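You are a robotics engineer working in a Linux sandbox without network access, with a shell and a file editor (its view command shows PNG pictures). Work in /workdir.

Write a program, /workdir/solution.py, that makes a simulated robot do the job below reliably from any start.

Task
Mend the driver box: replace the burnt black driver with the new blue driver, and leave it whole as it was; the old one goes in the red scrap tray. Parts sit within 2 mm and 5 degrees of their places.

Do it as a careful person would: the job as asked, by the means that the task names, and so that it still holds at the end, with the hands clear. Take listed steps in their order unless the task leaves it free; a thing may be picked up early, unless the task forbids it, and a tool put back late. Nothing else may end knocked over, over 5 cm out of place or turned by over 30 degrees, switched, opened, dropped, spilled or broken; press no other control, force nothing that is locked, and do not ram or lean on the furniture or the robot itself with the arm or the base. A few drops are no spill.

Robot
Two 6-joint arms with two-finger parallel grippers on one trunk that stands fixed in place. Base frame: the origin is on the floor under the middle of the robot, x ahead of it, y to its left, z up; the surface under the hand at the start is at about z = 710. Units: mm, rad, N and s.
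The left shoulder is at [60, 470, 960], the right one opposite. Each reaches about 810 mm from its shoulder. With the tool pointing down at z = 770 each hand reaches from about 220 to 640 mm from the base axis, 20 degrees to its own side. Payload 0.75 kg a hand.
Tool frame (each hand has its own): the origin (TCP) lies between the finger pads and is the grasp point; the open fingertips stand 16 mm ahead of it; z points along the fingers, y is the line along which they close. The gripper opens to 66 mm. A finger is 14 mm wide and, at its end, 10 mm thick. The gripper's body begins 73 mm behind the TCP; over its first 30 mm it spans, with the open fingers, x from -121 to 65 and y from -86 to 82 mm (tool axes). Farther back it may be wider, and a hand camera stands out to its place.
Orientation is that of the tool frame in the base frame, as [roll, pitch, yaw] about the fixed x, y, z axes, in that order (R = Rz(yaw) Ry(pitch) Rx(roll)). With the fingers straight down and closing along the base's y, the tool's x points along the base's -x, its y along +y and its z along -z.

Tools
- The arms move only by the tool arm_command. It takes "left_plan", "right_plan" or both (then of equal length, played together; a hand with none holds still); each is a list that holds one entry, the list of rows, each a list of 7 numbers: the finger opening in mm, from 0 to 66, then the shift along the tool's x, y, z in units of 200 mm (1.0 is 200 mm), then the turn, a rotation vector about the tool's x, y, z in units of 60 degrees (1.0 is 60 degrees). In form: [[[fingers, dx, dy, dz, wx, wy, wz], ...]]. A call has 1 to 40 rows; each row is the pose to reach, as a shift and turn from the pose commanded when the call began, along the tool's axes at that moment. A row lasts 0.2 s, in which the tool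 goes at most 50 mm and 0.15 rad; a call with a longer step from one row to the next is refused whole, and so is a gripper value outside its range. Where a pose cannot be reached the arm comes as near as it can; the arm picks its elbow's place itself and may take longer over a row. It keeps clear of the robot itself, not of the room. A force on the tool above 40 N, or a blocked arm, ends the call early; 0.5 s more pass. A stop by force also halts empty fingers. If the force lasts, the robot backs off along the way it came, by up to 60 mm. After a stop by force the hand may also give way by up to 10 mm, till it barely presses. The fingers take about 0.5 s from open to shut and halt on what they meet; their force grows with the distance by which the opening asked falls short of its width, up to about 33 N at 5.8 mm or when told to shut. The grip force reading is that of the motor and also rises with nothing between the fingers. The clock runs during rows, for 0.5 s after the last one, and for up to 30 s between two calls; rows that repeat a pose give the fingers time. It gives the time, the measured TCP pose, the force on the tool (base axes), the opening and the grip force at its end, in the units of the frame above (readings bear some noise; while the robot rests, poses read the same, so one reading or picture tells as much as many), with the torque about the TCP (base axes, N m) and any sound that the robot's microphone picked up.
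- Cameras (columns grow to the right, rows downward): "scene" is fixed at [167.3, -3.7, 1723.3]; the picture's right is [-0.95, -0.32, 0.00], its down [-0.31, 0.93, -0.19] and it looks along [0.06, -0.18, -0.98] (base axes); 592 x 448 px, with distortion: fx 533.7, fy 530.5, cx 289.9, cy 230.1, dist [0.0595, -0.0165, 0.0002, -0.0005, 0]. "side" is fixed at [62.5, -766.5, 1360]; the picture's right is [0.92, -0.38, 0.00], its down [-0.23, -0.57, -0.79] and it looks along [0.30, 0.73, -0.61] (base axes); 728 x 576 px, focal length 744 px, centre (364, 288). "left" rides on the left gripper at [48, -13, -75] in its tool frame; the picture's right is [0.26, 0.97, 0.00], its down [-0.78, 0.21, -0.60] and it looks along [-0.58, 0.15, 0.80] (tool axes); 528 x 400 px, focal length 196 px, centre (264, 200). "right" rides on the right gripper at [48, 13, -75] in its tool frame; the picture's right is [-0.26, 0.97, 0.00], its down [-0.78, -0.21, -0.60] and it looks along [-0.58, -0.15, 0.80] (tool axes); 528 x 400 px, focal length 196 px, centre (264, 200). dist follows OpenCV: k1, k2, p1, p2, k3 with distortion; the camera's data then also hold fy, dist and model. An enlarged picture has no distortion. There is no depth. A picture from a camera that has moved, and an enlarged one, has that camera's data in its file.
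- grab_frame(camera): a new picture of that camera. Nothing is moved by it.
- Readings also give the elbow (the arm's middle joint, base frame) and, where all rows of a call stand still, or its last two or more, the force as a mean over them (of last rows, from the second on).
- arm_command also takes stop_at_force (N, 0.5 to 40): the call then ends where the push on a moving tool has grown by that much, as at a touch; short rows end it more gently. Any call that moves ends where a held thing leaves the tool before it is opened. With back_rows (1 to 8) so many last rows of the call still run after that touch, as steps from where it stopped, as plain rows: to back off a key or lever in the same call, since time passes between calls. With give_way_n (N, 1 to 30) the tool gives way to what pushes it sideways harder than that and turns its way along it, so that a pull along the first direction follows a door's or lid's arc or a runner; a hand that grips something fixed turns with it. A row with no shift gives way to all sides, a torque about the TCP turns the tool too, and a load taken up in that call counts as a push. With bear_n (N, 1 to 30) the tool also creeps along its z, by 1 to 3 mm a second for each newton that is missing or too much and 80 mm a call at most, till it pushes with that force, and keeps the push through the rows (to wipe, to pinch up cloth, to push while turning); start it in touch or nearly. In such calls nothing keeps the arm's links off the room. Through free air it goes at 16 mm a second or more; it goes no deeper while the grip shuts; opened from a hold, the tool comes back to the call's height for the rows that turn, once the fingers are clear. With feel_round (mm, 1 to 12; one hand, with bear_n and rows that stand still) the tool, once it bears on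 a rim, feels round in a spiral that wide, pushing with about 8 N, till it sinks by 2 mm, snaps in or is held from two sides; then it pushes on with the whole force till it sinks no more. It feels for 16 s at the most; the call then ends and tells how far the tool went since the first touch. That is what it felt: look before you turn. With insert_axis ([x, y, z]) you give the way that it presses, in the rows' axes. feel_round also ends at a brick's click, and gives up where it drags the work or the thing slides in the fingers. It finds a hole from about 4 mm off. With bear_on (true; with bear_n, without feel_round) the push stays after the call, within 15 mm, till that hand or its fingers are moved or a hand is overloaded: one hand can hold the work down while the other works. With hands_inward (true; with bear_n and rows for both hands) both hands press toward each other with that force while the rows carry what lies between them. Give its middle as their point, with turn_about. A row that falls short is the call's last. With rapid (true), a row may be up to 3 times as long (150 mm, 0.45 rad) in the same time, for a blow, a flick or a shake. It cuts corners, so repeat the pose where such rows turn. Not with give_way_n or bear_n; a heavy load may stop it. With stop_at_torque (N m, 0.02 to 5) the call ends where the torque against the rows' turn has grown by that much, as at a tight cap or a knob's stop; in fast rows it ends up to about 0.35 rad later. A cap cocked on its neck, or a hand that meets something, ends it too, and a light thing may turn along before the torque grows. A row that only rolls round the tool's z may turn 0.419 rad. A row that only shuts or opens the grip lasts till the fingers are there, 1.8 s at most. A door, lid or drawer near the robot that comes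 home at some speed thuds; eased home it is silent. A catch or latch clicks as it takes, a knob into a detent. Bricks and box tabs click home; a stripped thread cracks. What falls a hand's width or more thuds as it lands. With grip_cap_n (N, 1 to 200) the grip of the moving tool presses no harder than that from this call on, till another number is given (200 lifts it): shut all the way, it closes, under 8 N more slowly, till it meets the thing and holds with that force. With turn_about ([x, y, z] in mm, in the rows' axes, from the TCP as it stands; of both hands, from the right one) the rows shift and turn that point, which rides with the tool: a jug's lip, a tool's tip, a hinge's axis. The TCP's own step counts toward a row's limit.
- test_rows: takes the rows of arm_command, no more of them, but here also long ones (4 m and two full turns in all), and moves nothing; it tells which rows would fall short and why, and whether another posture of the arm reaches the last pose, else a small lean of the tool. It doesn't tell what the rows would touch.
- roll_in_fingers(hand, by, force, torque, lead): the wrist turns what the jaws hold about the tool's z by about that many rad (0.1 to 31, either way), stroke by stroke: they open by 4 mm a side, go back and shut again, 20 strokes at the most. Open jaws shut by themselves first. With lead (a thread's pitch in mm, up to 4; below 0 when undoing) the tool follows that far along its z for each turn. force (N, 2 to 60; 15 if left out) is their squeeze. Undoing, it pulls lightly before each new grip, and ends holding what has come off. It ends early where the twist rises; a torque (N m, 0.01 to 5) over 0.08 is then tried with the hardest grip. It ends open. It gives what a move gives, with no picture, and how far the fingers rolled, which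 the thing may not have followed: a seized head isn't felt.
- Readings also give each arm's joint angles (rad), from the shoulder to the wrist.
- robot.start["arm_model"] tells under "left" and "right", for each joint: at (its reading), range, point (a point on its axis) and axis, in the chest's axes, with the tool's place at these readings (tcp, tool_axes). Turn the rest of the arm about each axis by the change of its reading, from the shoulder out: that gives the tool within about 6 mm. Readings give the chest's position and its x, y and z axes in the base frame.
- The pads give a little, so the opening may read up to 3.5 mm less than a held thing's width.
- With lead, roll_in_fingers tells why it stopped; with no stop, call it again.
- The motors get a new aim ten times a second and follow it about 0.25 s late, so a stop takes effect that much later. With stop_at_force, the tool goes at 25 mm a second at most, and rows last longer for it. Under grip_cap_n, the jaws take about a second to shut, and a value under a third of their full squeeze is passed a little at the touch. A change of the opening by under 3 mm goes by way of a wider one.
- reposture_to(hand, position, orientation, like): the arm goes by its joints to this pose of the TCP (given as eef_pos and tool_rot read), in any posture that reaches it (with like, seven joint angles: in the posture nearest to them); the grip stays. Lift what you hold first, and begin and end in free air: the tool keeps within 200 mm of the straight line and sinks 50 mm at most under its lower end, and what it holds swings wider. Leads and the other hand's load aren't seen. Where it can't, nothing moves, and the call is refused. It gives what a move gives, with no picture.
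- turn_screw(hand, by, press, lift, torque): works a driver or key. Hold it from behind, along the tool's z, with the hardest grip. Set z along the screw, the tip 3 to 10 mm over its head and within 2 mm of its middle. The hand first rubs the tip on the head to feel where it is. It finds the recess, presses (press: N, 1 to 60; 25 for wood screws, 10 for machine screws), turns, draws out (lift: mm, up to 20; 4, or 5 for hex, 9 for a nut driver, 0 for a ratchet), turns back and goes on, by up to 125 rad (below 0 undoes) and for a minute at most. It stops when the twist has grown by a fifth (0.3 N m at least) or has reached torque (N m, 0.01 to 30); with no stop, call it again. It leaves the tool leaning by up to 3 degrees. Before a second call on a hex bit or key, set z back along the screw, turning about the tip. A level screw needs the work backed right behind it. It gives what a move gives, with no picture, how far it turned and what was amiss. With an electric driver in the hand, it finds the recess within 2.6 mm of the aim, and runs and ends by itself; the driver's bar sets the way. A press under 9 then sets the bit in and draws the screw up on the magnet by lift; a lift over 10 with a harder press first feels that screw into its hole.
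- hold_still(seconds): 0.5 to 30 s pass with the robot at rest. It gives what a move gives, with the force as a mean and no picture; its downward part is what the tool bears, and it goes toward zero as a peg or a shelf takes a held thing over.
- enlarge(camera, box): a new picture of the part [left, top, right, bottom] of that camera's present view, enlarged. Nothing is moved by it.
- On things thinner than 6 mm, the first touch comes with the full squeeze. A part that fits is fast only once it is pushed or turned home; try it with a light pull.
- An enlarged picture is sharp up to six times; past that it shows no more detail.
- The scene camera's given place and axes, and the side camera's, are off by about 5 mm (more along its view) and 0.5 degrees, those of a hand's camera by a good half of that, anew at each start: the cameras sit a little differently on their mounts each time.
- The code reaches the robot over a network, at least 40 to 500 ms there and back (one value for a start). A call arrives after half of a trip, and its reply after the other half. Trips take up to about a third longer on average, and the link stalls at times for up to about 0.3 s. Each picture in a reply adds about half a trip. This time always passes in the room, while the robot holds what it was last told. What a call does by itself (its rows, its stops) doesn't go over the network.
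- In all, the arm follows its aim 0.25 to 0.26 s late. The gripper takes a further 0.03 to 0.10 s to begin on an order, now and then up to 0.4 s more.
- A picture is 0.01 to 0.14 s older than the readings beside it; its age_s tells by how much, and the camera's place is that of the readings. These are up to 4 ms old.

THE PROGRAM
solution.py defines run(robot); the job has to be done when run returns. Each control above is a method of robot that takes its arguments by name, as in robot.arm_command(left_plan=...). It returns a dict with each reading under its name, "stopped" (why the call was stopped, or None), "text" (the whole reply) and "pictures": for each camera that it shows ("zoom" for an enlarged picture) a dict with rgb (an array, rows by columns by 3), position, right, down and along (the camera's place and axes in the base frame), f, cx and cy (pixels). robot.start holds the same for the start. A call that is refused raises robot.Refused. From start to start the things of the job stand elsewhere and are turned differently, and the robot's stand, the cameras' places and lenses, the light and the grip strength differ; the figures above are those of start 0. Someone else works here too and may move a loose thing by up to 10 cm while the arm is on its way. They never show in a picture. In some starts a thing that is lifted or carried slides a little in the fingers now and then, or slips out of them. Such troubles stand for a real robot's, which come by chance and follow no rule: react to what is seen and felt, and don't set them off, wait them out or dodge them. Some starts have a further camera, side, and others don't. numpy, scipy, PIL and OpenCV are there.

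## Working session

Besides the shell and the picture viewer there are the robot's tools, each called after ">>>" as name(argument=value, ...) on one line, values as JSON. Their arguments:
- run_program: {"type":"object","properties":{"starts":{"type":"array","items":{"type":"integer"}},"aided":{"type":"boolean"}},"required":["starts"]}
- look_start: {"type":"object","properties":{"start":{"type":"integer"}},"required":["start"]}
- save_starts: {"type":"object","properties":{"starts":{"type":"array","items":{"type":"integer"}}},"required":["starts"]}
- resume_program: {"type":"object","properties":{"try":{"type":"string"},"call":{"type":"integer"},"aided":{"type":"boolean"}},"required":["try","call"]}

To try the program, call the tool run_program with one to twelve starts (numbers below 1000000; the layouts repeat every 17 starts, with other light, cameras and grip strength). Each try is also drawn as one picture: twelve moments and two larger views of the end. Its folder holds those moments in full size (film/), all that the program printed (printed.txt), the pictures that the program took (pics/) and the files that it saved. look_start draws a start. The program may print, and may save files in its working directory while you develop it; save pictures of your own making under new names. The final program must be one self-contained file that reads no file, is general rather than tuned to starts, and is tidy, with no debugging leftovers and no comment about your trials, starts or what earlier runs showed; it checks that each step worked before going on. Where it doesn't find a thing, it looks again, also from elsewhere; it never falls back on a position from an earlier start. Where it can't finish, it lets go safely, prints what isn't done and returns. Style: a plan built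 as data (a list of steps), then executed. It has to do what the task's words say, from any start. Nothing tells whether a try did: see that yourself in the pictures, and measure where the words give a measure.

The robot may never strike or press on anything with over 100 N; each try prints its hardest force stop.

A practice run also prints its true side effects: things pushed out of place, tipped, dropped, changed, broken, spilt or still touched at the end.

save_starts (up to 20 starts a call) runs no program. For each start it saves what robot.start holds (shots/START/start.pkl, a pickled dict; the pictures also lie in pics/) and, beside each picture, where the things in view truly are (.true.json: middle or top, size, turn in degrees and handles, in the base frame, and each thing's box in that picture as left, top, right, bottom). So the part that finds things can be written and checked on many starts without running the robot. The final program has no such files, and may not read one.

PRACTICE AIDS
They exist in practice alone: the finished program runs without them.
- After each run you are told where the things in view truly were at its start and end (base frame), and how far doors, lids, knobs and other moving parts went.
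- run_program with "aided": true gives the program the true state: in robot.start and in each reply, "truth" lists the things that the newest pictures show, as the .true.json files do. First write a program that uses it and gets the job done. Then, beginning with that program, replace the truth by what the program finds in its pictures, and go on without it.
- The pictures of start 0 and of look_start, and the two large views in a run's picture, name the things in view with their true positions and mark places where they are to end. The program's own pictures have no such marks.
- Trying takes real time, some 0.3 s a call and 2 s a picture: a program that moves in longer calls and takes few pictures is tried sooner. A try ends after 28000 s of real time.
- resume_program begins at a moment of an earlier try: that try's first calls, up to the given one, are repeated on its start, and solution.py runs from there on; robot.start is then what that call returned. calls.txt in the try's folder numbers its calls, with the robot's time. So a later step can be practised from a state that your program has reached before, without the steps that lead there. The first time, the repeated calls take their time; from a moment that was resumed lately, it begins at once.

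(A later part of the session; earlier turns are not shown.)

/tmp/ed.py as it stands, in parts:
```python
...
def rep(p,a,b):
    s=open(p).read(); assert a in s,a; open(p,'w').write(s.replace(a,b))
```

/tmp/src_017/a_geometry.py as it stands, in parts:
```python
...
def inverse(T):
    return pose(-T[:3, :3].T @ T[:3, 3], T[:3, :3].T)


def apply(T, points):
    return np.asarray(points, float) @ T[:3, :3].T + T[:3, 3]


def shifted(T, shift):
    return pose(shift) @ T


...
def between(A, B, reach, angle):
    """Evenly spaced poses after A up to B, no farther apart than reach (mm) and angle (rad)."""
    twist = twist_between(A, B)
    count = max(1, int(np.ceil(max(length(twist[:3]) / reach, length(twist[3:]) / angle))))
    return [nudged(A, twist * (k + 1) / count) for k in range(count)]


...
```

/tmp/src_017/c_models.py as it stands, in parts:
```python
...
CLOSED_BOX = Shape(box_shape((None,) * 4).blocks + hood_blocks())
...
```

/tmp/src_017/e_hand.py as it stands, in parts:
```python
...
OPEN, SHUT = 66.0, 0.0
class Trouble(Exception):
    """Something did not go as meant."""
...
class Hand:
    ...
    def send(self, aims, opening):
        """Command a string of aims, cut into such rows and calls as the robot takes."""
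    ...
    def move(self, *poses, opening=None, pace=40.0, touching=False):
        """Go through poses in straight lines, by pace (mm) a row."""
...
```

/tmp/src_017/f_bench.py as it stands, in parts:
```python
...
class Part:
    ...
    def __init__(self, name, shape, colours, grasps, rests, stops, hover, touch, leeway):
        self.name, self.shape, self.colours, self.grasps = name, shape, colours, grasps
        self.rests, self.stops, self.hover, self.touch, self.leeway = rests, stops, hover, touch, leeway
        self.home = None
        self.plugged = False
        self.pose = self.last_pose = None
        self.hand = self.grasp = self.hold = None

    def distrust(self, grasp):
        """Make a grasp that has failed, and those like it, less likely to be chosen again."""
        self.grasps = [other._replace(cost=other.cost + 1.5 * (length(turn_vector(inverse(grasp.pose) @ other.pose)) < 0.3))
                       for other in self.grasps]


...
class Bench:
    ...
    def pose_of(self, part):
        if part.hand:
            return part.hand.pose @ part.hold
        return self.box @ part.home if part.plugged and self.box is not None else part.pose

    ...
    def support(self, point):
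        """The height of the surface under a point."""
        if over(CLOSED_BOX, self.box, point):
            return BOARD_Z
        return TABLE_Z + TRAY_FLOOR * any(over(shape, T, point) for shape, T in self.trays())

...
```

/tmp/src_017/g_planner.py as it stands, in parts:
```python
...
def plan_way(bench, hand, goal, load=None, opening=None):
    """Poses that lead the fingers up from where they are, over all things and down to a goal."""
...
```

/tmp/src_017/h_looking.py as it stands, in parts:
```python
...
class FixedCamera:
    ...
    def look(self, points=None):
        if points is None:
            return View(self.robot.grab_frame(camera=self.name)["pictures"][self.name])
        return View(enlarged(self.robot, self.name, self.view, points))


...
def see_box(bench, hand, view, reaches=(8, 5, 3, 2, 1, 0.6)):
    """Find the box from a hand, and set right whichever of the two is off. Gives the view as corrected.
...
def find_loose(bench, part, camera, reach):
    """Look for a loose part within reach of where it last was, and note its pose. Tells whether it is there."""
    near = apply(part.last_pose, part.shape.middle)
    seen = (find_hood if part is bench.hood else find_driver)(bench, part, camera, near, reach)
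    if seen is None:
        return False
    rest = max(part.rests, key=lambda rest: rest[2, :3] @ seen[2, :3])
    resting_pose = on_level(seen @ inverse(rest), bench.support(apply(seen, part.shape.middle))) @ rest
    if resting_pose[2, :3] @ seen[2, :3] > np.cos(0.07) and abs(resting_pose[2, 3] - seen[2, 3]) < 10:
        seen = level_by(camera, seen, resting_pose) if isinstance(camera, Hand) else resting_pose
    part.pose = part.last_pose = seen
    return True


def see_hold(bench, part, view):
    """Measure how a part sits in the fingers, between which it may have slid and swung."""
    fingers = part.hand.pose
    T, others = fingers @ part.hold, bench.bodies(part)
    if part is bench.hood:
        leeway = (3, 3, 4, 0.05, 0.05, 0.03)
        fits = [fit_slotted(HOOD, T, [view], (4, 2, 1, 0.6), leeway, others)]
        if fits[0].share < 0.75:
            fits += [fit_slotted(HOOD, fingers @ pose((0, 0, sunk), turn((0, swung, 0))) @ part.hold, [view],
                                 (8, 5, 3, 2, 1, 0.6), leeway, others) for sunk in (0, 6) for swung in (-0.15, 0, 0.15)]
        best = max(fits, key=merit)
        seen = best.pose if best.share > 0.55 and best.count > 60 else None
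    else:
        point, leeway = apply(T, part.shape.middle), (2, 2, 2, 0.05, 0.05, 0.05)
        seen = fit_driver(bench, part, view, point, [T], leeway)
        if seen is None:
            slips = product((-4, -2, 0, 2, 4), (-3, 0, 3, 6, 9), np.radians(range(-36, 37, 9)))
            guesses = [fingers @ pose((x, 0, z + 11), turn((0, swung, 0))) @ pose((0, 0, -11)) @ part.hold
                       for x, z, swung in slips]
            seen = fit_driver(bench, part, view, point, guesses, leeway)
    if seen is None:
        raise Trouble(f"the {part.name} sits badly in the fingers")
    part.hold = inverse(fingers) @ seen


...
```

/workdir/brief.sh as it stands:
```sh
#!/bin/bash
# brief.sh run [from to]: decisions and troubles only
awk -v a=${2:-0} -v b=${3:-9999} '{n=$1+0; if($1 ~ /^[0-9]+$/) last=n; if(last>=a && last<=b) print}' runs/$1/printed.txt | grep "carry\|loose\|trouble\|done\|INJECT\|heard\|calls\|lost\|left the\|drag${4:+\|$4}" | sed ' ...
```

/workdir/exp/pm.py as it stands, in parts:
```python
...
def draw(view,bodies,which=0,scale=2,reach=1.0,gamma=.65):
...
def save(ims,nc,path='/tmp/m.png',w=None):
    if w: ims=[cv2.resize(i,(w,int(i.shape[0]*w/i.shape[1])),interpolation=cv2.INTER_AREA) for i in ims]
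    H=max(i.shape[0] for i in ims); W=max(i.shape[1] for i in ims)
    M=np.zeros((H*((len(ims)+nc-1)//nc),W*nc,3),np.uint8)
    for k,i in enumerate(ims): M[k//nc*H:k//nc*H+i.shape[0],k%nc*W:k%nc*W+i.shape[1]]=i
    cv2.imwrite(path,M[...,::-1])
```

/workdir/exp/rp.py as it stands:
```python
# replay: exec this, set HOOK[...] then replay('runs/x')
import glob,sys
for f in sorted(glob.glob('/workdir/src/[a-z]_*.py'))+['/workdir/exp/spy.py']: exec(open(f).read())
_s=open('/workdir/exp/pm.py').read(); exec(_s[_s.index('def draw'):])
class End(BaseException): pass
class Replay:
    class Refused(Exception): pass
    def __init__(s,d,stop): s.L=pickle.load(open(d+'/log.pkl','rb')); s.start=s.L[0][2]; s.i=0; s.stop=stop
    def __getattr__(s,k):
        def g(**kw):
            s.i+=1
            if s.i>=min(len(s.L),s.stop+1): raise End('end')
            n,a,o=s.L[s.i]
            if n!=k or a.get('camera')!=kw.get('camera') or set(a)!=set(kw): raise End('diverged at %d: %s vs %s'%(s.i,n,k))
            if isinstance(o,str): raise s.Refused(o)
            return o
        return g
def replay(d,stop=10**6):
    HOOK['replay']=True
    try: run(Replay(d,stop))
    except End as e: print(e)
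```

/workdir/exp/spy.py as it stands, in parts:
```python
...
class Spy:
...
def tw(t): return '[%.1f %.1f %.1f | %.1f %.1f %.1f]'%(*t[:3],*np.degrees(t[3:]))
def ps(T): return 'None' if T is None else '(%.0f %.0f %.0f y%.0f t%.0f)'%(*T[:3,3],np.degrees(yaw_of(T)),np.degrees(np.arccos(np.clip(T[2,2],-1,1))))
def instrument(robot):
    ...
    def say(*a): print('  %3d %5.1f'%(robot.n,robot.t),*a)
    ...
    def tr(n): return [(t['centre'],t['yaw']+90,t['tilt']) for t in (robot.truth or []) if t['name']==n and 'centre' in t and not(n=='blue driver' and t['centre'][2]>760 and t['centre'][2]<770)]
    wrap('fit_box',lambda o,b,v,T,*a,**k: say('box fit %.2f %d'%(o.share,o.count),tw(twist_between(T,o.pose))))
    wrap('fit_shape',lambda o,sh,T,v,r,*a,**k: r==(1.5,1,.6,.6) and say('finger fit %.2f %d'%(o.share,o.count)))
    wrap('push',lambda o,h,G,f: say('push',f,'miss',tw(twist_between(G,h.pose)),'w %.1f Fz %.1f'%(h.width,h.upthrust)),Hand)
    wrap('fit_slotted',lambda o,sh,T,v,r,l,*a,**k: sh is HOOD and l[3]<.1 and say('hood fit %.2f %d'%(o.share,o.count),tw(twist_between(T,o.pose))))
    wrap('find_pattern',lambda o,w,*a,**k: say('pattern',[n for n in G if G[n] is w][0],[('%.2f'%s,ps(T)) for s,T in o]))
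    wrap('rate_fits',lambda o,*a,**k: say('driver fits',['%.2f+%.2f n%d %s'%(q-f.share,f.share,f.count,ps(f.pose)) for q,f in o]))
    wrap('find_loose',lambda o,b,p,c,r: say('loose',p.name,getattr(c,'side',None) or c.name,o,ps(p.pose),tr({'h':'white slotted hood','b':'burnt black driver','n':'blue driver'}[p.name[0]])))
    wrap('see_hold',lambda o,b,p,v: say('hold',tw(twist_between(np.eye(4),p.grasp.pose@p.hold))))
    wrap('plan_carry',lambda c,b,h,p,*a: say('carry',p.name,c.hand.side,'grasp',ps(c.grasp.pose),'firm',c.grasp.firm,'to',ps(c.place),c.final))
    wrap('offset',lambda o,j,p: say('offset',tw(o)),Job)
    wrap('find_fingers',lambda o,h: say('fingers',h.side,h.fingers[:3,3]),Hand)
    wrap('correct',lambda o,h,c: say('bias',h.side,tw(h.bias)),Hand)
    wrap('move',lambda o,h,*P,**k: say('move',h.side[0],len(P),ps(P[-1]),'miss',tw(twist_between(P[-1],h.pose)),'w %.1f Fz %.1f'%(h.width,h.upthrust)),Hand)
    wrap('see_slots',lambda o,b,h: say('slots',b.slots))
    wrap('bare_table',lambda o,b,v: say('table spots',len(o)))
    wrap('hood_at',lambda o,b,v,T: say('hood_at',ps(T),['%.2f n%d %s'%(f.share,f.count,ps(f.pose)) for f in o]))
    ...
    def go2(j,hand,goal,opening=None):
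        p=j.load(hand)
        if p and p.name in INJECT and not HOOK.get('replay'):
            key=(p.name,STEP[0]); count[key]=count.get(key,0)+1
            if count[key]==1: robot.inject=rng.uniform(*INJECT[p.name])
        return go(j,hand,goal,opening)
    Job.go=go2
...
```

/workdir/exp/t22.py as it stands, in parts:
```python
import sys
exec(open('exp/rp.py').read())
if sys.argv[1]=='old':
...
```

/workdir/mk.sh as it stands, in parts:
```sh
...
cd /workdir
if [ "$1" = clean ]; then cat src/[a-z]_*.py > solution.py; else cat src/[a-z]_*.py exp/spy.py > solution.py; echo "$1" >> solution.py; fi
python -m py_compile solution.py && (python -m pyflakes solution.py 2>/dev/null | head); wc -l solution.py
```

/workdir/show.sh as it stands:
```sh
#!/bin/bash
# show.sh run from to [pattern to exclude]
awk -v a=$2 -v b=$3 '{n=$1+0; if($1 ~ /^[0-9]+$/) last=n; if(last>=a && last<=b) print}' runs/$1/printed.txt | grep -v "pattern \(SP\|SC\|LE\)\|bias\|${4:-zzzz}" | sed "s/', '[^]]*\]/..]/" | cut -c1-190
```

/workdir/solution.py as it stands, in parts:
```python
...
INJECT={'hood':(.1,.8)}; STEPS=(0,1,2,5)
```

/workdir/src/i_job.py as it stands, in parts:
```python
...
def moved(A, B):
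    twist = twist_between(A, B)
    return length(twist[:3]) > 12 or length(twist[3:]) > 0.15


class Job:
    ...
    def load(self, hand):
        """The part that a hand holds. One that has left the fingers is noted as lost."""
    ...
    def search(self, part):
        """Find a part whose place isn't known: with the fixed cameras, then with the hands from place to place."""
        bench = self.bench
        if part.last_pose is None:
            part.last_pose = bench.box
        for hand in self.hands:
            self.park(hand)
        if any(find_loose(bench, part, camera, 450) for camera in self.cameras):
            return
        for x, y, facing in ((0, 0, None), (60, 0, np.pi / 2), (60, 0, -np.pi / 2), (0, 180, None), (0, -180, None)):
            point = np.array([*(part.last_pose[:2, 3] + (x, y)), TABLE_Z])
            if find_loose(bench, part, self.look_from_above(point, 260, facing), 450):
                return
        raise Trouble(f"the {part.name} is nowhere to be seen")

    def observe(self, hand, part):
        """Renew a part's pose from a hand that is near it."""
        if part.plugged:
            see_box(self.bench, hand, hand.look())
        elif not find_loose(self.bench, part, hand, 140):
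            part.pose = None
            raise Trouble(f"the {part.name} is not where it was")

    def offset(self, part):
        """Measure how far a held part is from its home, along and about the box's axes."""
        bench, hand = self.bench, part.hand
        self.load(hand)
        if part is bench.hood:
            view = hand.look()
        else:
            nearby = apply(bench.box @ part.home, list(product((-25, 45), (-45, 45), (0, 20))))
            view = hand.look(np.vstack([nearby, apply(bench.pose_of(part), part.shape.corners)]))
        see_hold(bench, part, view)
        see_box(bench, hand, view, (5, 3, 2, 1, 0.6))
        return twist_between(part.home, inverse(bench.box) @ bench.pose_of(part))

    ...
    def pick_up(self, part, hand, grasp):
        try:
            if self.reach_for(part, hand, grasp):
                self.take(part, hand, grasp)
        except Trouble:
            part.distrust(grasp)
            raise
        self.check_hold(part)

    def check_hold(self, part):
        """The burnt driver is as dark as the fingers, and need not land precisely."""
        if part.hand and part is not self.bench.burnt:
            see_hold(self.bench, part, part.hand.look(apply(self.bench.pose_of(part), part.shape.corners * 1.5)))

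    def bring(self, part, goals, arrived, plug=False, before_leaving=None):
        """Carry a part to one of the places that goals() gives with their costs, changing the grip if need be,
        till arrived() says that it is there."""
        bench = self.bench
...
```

```bash
cd /workdir && python - <<'E'
exec(open('exp/ed.py').read())
rep('src/f_bench.py','''        self.plugged = False
        self.pose =''','''        self.plugged = self.confirmed = False
        self.pose =''')
rep('src/h_looking.py','''    rest = max(part.rests, key=lambda rest: rest[2, :3] @ seen[2, :3])
''','''    if not isinstance(camera, Hand):
        sunk = max(bench.support(corner) - corner[2] for corner in apply(seen, part.shape.corners))
        sight = camera.view.eye - seen[:3, 3]
        seen = shifted(seen, np.clip(sunk, 0, 15) * sight / sight[2])
    rest = max(part.rests, key=lambda rest: rest[2, :3] @ seen[2, :3])
''')
rep('src/i_job.py','''        if any(find_loose(bench, part, camera, 450) for camera in self.cameras):
            return
''','''        before = part.last_pose
        if any(find_loose(bench, part, camera, 450) for camera in self.cameras):
            part.confirmed = not moved(before, part.pose)
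            return
''')
rep('src/i_job.py','''        """Renew a part's pose from a hand that is near it."""
''','''        """Renew a part's pose from a hand that is near it. From some sides a part hardly shows; it is then taken
        to be where the fixed cameras have seen it again."""
''')
rep('src/i_job.py','''        elif not find_loose(self.bench, part, hand, 140):
''','''        elif not find_loose(self.bench, part, hand, 140) and not part.confirmed:
''')
rep('src/i_job.py','''        except Trouble:
            part.distrust(grasp)
            raise
        self.check_hold(part)

    def check_hold(self, part):
        """The burnt driver is as dark as the fingers, and need not land precisely."""
        if part.hand and part is not self.bench.burnt:
            see_hold(self.bench, part, part.hand.look(apply(self.bench.pose_of(part), part.shape.corners * 1.5)))
''','''        except Trouble:
            part.distrust(grasp)
            part.pose = None
            raise
        finally:
            part.confirmed = False
        self.check_hold(part)

    def check_hold(self, part):
        """The burnt driver is as dark as the fingers, and need not land precisely."""
        if part.hand and part is not self.bench.burnt:
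            see_hold(self.bench, part, part.hand.look(apply(self.bench.pose_of(part), part.shape.corners * 1.5)))
''')
rep('src/i_job.py','''        see_hold(bench, part, view)
        see_box(bench, hand, view, (5''','''        if not see_hold(bench, part, view):
            raise Trouble(f"the {part.name} sits badly in the fingers")
        see_box(bench, hand, view, (5''')
rep('src/h_looking.py','''    if seen is None:
        raise Trouble(f"the {part.name} sits badly in the fingers")
    part.hold = inverse(fingers) @ seen
''','''    if seen is not None:
        part.hold = inverse(fingers) @ seen
    return seen is not None
''')
rep('src/h_looking.py','''"""Measure how a part sits in the fingers, between which it may have slid and swung."""''','''"""Measure how a part sits in the fingers, between which it may have slid and swung. Tells whether it could."""''')
rep('exp/spy.py',"say('hold',tw(","say('hold',o,tw(")
rep('exp/spy.py','''            if count[key]==1: robot.inject=rng.uniform(*INJECT[p.name])
''','''            if count[key]==1 and INJECT[p.name][0]=='edge':
                way=plan_way(j.bench,hand,goal,p,opening); dense=[T for A,B in zip([hand.pose]+way,way) for T in between(A,B,3,.05)]
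                inn=[np.all(np.abs(apply(inverse(j.bench.box)@T@p.hold,p.shape.middle)[:2])<np.add((55,100),INJECT[p.name][1])) for T in dense]
                k=[i for i in range(len(inn)-1) if inn[i]!=inn[i+1]]
                if k:
                    print('   INJECT at edge'); hand.move(*dense[:k[0]:8],dense[k[0]]); hand.send([hand.aim]*3,OPEN); hand.send([hand.aim]*3,SHUT); j.load(hand)
            elif count[key]==1: robot.inject=rng.uniform(*INJECT[p.name])
''')
E
./mk.sh "INJECT={'hood':('edge',-8)}; STEPS=(0,1)"
```

```text
1942 solution.py
```

>>> run_program(starts=[3,12], aided=true)

```text
start 3: the program ran to its end; ended at 489 s after 116 calls; force stops 0; side effects: none; picture: runs/018_start3/film.png
truly, at the start (base frame, mm): blue driver middle [305.0, 97.0, 768.0], turned -90.0 degrees; blue driver middle [305.0, 59.0, 768.0], turned -90.0 degrees; blue driver middle [430.0, 165.0, 722.0], turned 66.0 degrees; blue driver middle [305.0, -17.0, 768.0], turned -90.0 degrees; white slotted hood middle [305.0, 40.0, 770.0], turned -90.0 degrees; burnt black driver middle [305.0, 21.0, 768.0], turned -90.0 degrees; red scrap tray top [255.0, -160.0, 714.0], turned -90.0 degrees; red scrap tray middle [255.0, -160.0, 722.0], turned -90.0 degrees; green spares tray middle [255.0, 230.0, 714.0], turned -90.0 degrees; stepper driver box middle [305.0, 40.0, 736.0], turned -90.0 degrees; leaflet middle [597.0, 36.0, 843.0], turned -83.0 degrees
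truly, at the end (base frame, mm): blue driver middle [305.0, 97.0, 768.0], turned -90.0 degrees; blue driver middle [305.0, 59.0, 768.0], turned -90.0 degrees; blue driver middle [430.0, 165.0, 722.0], turned 66.0 degrees; blue driver middle [305.0, -17.0, 768.0], turned -90.0 degrees; white slotted hood middle [339.0, 318.0, 795.0], turned 91.0 degrees; burnt black driver middle [305.0, 21.0, 768.0], turned -90.0 degrees; red scrap tray top [255.0, -160.0, 714.0], turned -90.0 degrees; green spares tray middle [255.0, 230.0, 714.0], turned -90.0 degrees; red scrap tray middle [255.0, -160.0, 722.0], turned -90.0 degrees; stepper driver box middle [305.0, 40.0, 736.0], turned -90.0 degrees
 710 y-6 t0)')]
  107 453.1 pattern SPARES_PATTERN [('0.73', '(260 230 710 y-174 t0)')]
  107 453.1 pattern LEAFLET_PATTERN [('0.48', '(505 25 710 y6 t0)')]
  107 453.1 pattern LEAFLET_PATTERN [('0.47', '(500 20 710 y9 t0)')]
  107 453.1 pattern LEAFLET_PATTERN [('0.45', '(515 25 710 y9 t0)')]
trouble: no hand can carry the hood from where it is
  108 462.2 move r 22 (300 -340 1020 y-130 t155) miss [1.0 1.2 5.5 | 1.4 -0.4 -0.2] w 65.7 Fz 1.8
  109 462.2 pattern BOX_PATTERN [('0.42', '(310 48 752 y0 t0)'), ('0.36', '(304 174 752 y0 t0)'), ('0.33', '(376 48 752 y-6 t0)')]
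  109 462.2 box fit 0.54 71 [-3.4 -1.9 0.9 | 0.2 -0.1 -2.4]
  109 462.2 box fit 0.28 35 [2.6 0.6 0.2 | -0.0 -0.1 1.4]
  109 462.2 box fit 0.27 33 [-3.0 -4.1 -0.0 | -0.0 -0.0 5.4]
  110 462.2 pattern BOX_PATTERN [('0.43', '(310 42 752 y0 t0)'), ('0.28', '(316 168 752 y-6 t0)'), ('0.27', '(376 42 752 y0 t0)')]
  110 462.2 box fit 0.94 201 [-3.3 -1.7 -0.6 | -0.0 -0.3 -0.0]
  110 462.2 box fit 0.21 49 [-9.5 -6.6 -0.1 | 0.0 -0.1 5.9]
  110 462.2 box fit 0.25 55 [-9.0 -1.4 0.2 | -0.0 -0.0 0.1]
  110 462.2 table spots 94
  111 468.7 move l 22 (297 40 951 y180 t180) miss [-0.8 0.6 -6.3 | 1.2 -0.5 -0.0] w 66.1 Fz -1.9
  112 468.7 box fit 0.87 206 [0.4 -0.1 -0.7 | -0.3 0.1 -0.2]
  112 468.7 bias left [7.7 0.1 -0.4 | -2.6 3.1 -1.3]
  113 474.6 move l 22 (300 340 1020 y130 t155) miss [0.8 -1.1 4.7 | -1.0 -0.3 0.0] w 66.1 Fz 2.1
  114 480.3 move r 22 (232 23 932 y-165 t160) miss [-2.2 2.2 -5.7 | -0.9 -1.1 0.3] w 65.7 Fz -1.3
  115 480.3 box fit 0.92 128 [0.0 -0.1 0.2 | 0.0 0.1 0.0]
  115 480.3 bias right [-0.2 -1.8 2.9 | 1.6 1.7 0.8]
  115 480.3 pattern SCRAP_PATTERN [('0.77', '(260 -155 710 y-180 t0)')]
  115 480.3 pattern SCRAP_PATTERN [('0.51', '(255 -155 710 y-180 t0)')]
  115 480.3 pattern SCRAP_PATTERN [('0.45', '(270 -150 710 y-180 t0)')]
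  115 480.3 pattern SPARES_PATTERN [('0.81', '(255 230 710 y-174 t0)')]
  115 480.3 pattern SPARES_PATTERN [('0.81', '(255 225 710 y-6 t0)')]
  115 480.3 pattern SPARES_PATTERN [('0.75', '(260 230 710 y-174 t0)')]
  115 480.3 pattern LEAFLET_PATTERN [('0.48', '(505 25 710 y6 t0)')]
  115 480.3 pattern LEAFLET_PATTERN [('0.46', '(500 25 710 y6 t0)')]
  115 480.3 pattern LEAFLET_PATTERN [('0.44', '(495 30 710 y0 t0)')]
trouble: no hand can carry the hood from where it is
  116 489.4 move r 22 (300 -340 1020 y-130 t155) miss [-0.6 -0.1 2.1 | 1.1 -0.6 -0.3] w 65.7 Fz 2.0
not done: take the hood off and set it down
calls 116 pics 57 robot time 489.4 real 595 cpu 240

start 12: the program ran to its end; ended at 215 s after 72 calls; force stops 0; side effects: none; picture: runs/018_start12/film.png
truly, at the start (base frame, mm): blue driver middle [355.0, 97.0, 768.0], turned -90.0 degrees; blue driver middle [355.0, 59.0, 768.0], turned -90.0 degrees; blue driver middle [455.0, 139.0, 722.0], turned -45.0 degrees; blue driver middle [355.0, -17.0, 768.0], turned -90.0 degrees; white slotted hood middle [355.0, 40.0, 770.0], turned -90.0 degrees; burnt black driver middle [355.0, 21.0, 768.0], turned -90.0 degrees; red scrap tray top [305.0, -160.0, 714.0], turned -90.0 degrees; stepper driver box middle [355.0, 40.0, 736.0], turned -90.0 degrees; green spares tray middle [305.0, 230.0, 714.0], turned -90.0 degrees; red scrap tray middle [305.0, -160.0, 722.0], turned -90.0 degrees; leaflet middle [629.0, -51.0, 843.0], turned -98.0 degrees
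truly, at the end (base frame, mm): blue driver middle [355.0, 97.0, 768.0], turned -90.0 degrees; blue driver middle [355.0, 59.0, 768.0], turned -90.0 degrees; blue driver middle [455.0, 139.0, 722.0], turned -45.0 degrees; blue driver middle [355.0, -17.0, 768.0], turned -90.0 degrees; white slotted hood middle [355.0, 40.0, 770.0], turned -90.0 degrees; burnt black driver middle [355.0, 21.0, 768.0], turned -90.0 degrees; red scrap tray top [305.0, -160.0, 714.0], turned -90.0 degrees; green spares tray middle [305.0, 230.0, 714.0], turned -90.0 degrees; red scrap tray middle [305.0, -160.0, 722.0], turned -90.0 degrees; stepper driver box middle [355.0, 40.0, 736.0], turned -90.0 degrees
BOX_PATTERN [('0.44', '(285 39 752 y-180 t0)'), ('0.32', '(279 147 752 y-180 t0)'), ('0.26', '(291 -33 752 y-174 t0)')]
   61 175.2 box fit 0.35 230 [0.5 -2.1 -1.7 | 1.3 -13.8 2.9]
   61 175.2 box fit 0.21 146 [0.9 -2.8 1.6 | -1.0 -13.3 1.9]
   61 175.2 box fit 0.28 169 [-4.5 -0.5 5.2 | 1.6 -12.3 -3.1]
trouble: the box is not where it was
   62 184.0 move l 20 (300 340 1020 y130 t155) miss [0.5 -0.7 3.3 | -1.1 -0.3 0.2] w 65.5 Fz -0.1
   63 184.0 pattern BOX_PATTERN [('0.48', '(352 48 752 y-180 t0)'), ('0.26', '(322 174 752 y-156 t0)'), ('0.23', '(352 -24 752 y-180 t0)')]
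   63 184.0 box fit 0.93 350 [-1.3 -2.5 1.9 | 0.1 0.4 -0.0]
   63 184.0 box fit 0.12 27 [-1.4 0.1 0.1 | -0.0 -0.0 1.2]
   63 184.0 box fit 0.92 347 [-1.4 69.4 1.7 | -0.1 0.4 0.0]
   63 184.0 table spots 95
   64 191.3 move l 20 (304 41 947 y180 t170) miss [-1.4 -0.5 -3.8 | 0.8 -0.7 -0.1] w 65.5 Fz -0.8
   65 191.3 box fit 0.52 257 [-3.8 -5.7 3.0 | 0.2 1.1 2.8]
   66 191.3 pattern BOX_PATTERN [('0.42', '(285 34 752 y-174 t0)'), ('0.29', '(279 148 752 y-174 t0)'), ('0.24', '(291 -38 752 y-174 t0)')]
   66 191.3 box fit 0.35 232 [0.3 3.5 -1.0 | 2.5 -13.6 -2.9]
   66 191.3 box fit 0.21 146 [1.7 -1.5 -1.1 | -0.2 -13.7 -4.0]
   66 191.3 box fit 0.31 156 [-3.1 -0.1 1.1 | 3.9 -12.5 -2.9]
trouble: the box is not where it was
   67 199.5 move l 20 (300 340 1020 y130 t155) miss [0.2 0.5 2.7 | -0.9 -0.4 0.0] w 65.5 Fz 1.3
   68 199.5 pattern BOX_PATTERN [('0.48', '(352 48 752 y180 t0)'), ('0.26', '(322 174 752 y-156 t0)'), ('0.23', '(352 -36 752 y180 t0)')]
   68 199.5 box fit 0.93 350 [-1.3 -2.4 1.9 | 0.1 0.4 -0.0]
   68 199.5 box fit 0.13 29 [-1.6 -0.2 -0.1 | -0.1 -0.0 1.1]
   68 199.5 box fit 0.93 350 [-1.4 81.5 1.8 | -0.0 0.4 0.0]
   68 199.5 table spots 95
   69 206.7 move l 20 (304 41 947 y180 t170) miss [-0.9 -2.9 -1.5 | 0.7 -0.6 -0.1] w 65.5 Fz -0.8
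   70 206.7 box fit 0.51 254 [-3.7 -5.8 3.0 | 0.2 1.2 2.8]
   71 206.7 pattern BOX_PATTERN [('0.42', '(285 40 752 y180 t0)'), ('0.30', '(279 148 752 y-174 t0)'), ('0.25', '(291 -32 752 y-174 t0)')]
   71 206.7 box fit 0.35 231 [1.0 -2.8 -3.0 | 1.0 -13.8 3.0]
   71 206.7 box fit 0.16 92 [6.6 -18.9 3.2 | -2.6 7.6 -4.6]
   71 206.7 box fit 0.28 168 [-3.5 -2.4 3.0 | 1.5 -12.5 -3.1]
trouble: the box is not where it was
   72 214.8 move l 20 (300 340 1020 y130 t155) miss [-0.9 -0.3 -0.5 | -0.8 -0.4 0.5] w 65.5 Fz 0.6
not done: find the box, the trays and the new driver; take the hood off and set it down
calls 72 pics 44 robot time 214.8 real 207 cpu 55
```

```bash
cd /workdir && ./brief.sh 018_start3 | head -40; ./show.sh 018_start12 0 16
```

```text
17  43.3 loose new driver scene True (432 172 710 y156 t0) [([430.0, 165.0, 722.0], 156.0, 0)]
done: find the box, the trays and the new driver
17  43.3 carry hood right grasp (-0 -2 34 y-90 t170) firm True to (412 -163 710 y0 t0) True
[29] ['heard: pop'] None
31  69.4 carry hood right grasp (-0 -3 34 y-90 t170) firm True to (412 -163 710 y0 t0) True
INJECT at edge
trouble: the hood slipped out of the fingers
41  83.0 loose hood scene True (377 9 763 y171 t133) [([404.0, -10.0, 734.0], -5.0, 90)]
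49 147.7 carry hood right grasp (-0 -5 3 y90 t30) firm False to (403 -225 795 y-150 t90) False
51 160.7 loose hood right True (382 -9 734 y-3 t90) [([404.0, -10.0, 734.0], -5.0, 90)]
51 160.7 carry hood left grasp (-27 5 18 y60 t90) firm False to (342 303 795 y180 t90) False
54 202.3 loose hood left True (388 -8 734 y-6 t90) [([404.0, -10.0, 734.0], -5.0, 90)]
56 229.0 loose hood left True (389 -15 734 y-5 t90) [([404.0, -10.0, 734.0], -5.0, 90)]
61 256.8 carry hood left grasp (-30 2 17 y61 t89) firm False to (342 303 795 y180 t90) False
69 278.5 loose hood left False (343 302 799 y-180 t90) [([339.0, 318.0, 795.0], 181.0, 90)]
trouble: the hood is not where it was
76 301.0 loose hood scene True (530 -58 757 y-173 t145) [([339.0, 318.0, 795.0], 181.0, 90)]
trouble: no hand can carry the hood from where it is
trouble: no hand can carry the hood from where it is
trouble: no hand can carry the hood from where it is
trouble: no hand can carry the hood from where it is
trouble: no hand can carry the hood from where it is
not done: take the hood off and set it down
calls 116 pics 57 robot time 489.4 real 595 cpu 240
    1   0.0 finger fit 1.00 102
    1   0.0 fingers left [ 5.19 -3.99 -2.8 ]
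    2   5.8 move l 17 (300 340 1020 y130 t155) miss [-0.6 -0.8 1.3 | -0.5 -0.5 -0.0] w 65.5 Fz 1.7
    3   5.8 finger fit 0.97 197
    3   5.8 fingers left [ 5.19 -3.98 -2.83]
    4   5.8 finger fit 0.91 95
    4   5.8 fingers right [ 3.92  0.9  -3.38]
    5  12.5 move r 19 (300 -340 1020 y-130 t155) miss [-0.0 -0.6 2.4 | 1.0 -0.3 -0.1] w 66.3 Fz 1.8
    6  12.5 finger fit 0.95 197
    6  12.5 fingers right [ 3.92  0.89 -3.38]
    7  12.5 pattern BOX_PATTERN [('0.48..]
    7  12.5 box fit 0.94 352 [-1.3 3.6 2.0 | 0.1 0.4 -0.0]
    7  12.5 box fit 0.17 71 [-0.6 1.2 -0.0 | 0.0 -0.0 0.0]
    7  12.5 box fit 0.13 32 [-1.4 0.1 0.3 | 0.0 -0.0 1.2]
    7  12.5 table spots 94
    8  21.2 move l 20 (304 41 947 y180 t170) miss [0.7 1.2 -6.6 | 1.3 -0.0 -0.1] w 65.5 Fz -1.9
    9  21.2 finger fit 0.94 289
    9  21.2 fingers left [ 5.19 -3.97 -2.84]
   10  21.2 box fit 0.53 260 [-3.9 -5.6 2.8 | 0.3 1.4 2.8]
   11  21.2 pattern BOX_PATTERN [('0.43..]
   11  21.2 box fit 0.36 240 [1.2 -2.7 -4.0 | 1.2 -13.5 2.9]
   11  21.2 box fit 0.22 150 [1.5 -1.8 0.0 | 0.0 -12.9 -4.1]
   11  21.2 box fit 0.30 182 [-6.8 8.9 11.3 | 1.3 -11.1 -3.1]
trouble: the box is not where it was
   12  30.9 move l 20 (300 340 1020 y130 t155) miss [0.0 -1.1 4.5 | -0.9 -1.0 0.2] w 65.5 Fz 2.4
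   13  30.9 pattern BOX_PATTERN [('0.48..]
   13  30.9 box fit 0.93 351 [-1.3 -2.4 2.0 | 0.1 0.4 0.0]
   13  30.9 box fit 0.12 27 [-1.3 0.1 0.1 | 0.0 0.0 1.2]
   13  30.9 box fit 0.93 349 [-1.4 69.5 1.9 | 0.0 0.4 0.0]
   13  30.9 table spots 94
   14  38.0 move l 20 (304 41 947 y180 t170) miss [0.7 2.0 -6.3 | 1.5 -0.2 0.3] w 65.5 Fz -1.0
   15  38.0 box fit 0.50 248 [-3.5 -5.6 2.9 | 0.3 1.1 2.8]
   16  38.0 pattern BOX_PATTERN [('0.43..]
   16  38.0 box fit 0.35 231 [1.7 2.7 -4.3 | 2.4 -13.6 -3.0]
   16  38.0 box fit 0.21 147 [1.8 -1.2 -0.4 | -0.2 -13.2 -4.1]
   16  38.0 box fit 0.31 147 [-1.0 -6.6 -3.1 | 3.5 -12.9 -2.8]
trouble: the box is not where it was
```

View /workdir/runs/018_start3/film.png

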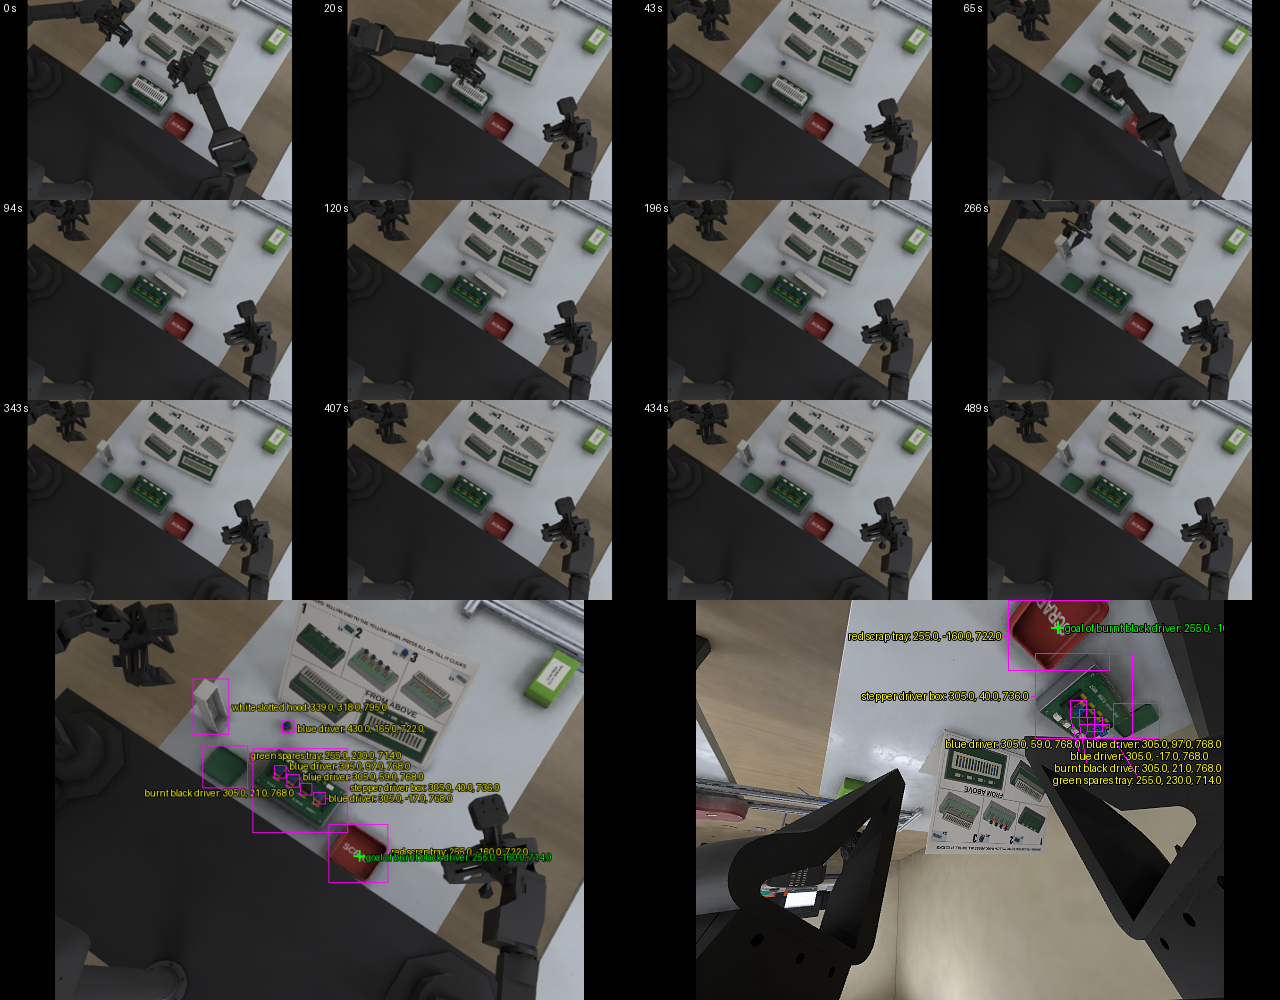

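```bash
cd /workdir && cat > exp/t23.py <<'E'
exec(open('exp/rp.py').read())
ims=[]
def h(n,o,b,v,T,*a,**k):
    if n in(10,11) and len(ims)<2: ims.append(draw(v,[(CLOSED_BOX,o.pose)]))
    if n==7 and not ims: print(ps(o.pose))
HOOK['fit_box']=h
replay('runs/018_start12',11)
save(ims,2,w=900)
E
python exp/t23.py | tail -8; sed -n '/def draw/,$p' exp/pm.py
```

```text
   10  21.2 box fit 0.53 260 [-3.9 -5.6 2.8 | 0.3 1.4 2.8]
   11  21.2 pattern BOX_PATTERN [('0.43', '(285 40 752 y180 t0)'), ('0.30', '(279 148 752 y-174 t0)'), ('0.26', '(291 -32 752 y-174 t0)')]
   11  21.2 box fit 0.36 240 [1.2 -2.7 -4.0 | 1.2 -13.5 2.9]
   11  21.2 box fit 0.22 150 [1.5 -1.8 0.0 | 0.0 -12.9 -4.1]
   11  21.2 box fit 0.30 182 [-6.8 8.9 11.3 | 1.3 -11.1 -3.1]
trouble: the box is not where it was
calls 12 pics 8 robot time 21.2 real 8 cpu 9
end
def draw(view,bodies,which=0,scale=2,reach=1.0,gamma=.65):
    im=cv2.resize((255*(np.clip(view.rgb,0,255)/255)**gamma).astype(np.uint8),None,fx=scale,fy=scale,interpolation=cv2.INTER_CUBIC)
    for k,(shape,T) in enumerate(bodies):
        if which is not None and k!=which: continue
        e=visible_edges(shape,T,view,[b for j,b in enumerate(bodies) if j!=k])
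        if not len(e.index): continue
        m=match_edges(shape,T,e,reach); err,dep=edge_errors(apply(T,shape.points[m.index]),m)
        good=set(m.index[np.abs(err)<np.maximum(.9,.25*view.focal[0]/dep)])
        for i,u in zip(e.index,view.project(apply(T,shape.points[e.index]))[0]):
            cv2.circle(im,tuple(np.round((u*scale-.5)*8).astype(int)),9,(0,255,255) if i in good else (255,0,255),-1,cv2.LINE_AA,3)
    return im
def save(ims,nc,path='/tmp/m.png',w=None):
    if w: ims=[cv2.resize(i,(w,int(i.shape[0]*w/i.shape[1])),interpolation=cv2.INTER_AREA) for i in ims]
    H=max(i.shape[0] for i in ims); W=max(i.shape[1] for i in ims)
    M=np.zeros((H*((len(ims)+nc-1)//nc),W*nc,3),np.uint8)
    for k,i in enumerate(ims): M[k//nc*H:k//nc*H+i.shape[0],k%nc*W:k%nc*W+i.shape[1]]=i
    cv2.imwrite(path,M[...,::-1])
```

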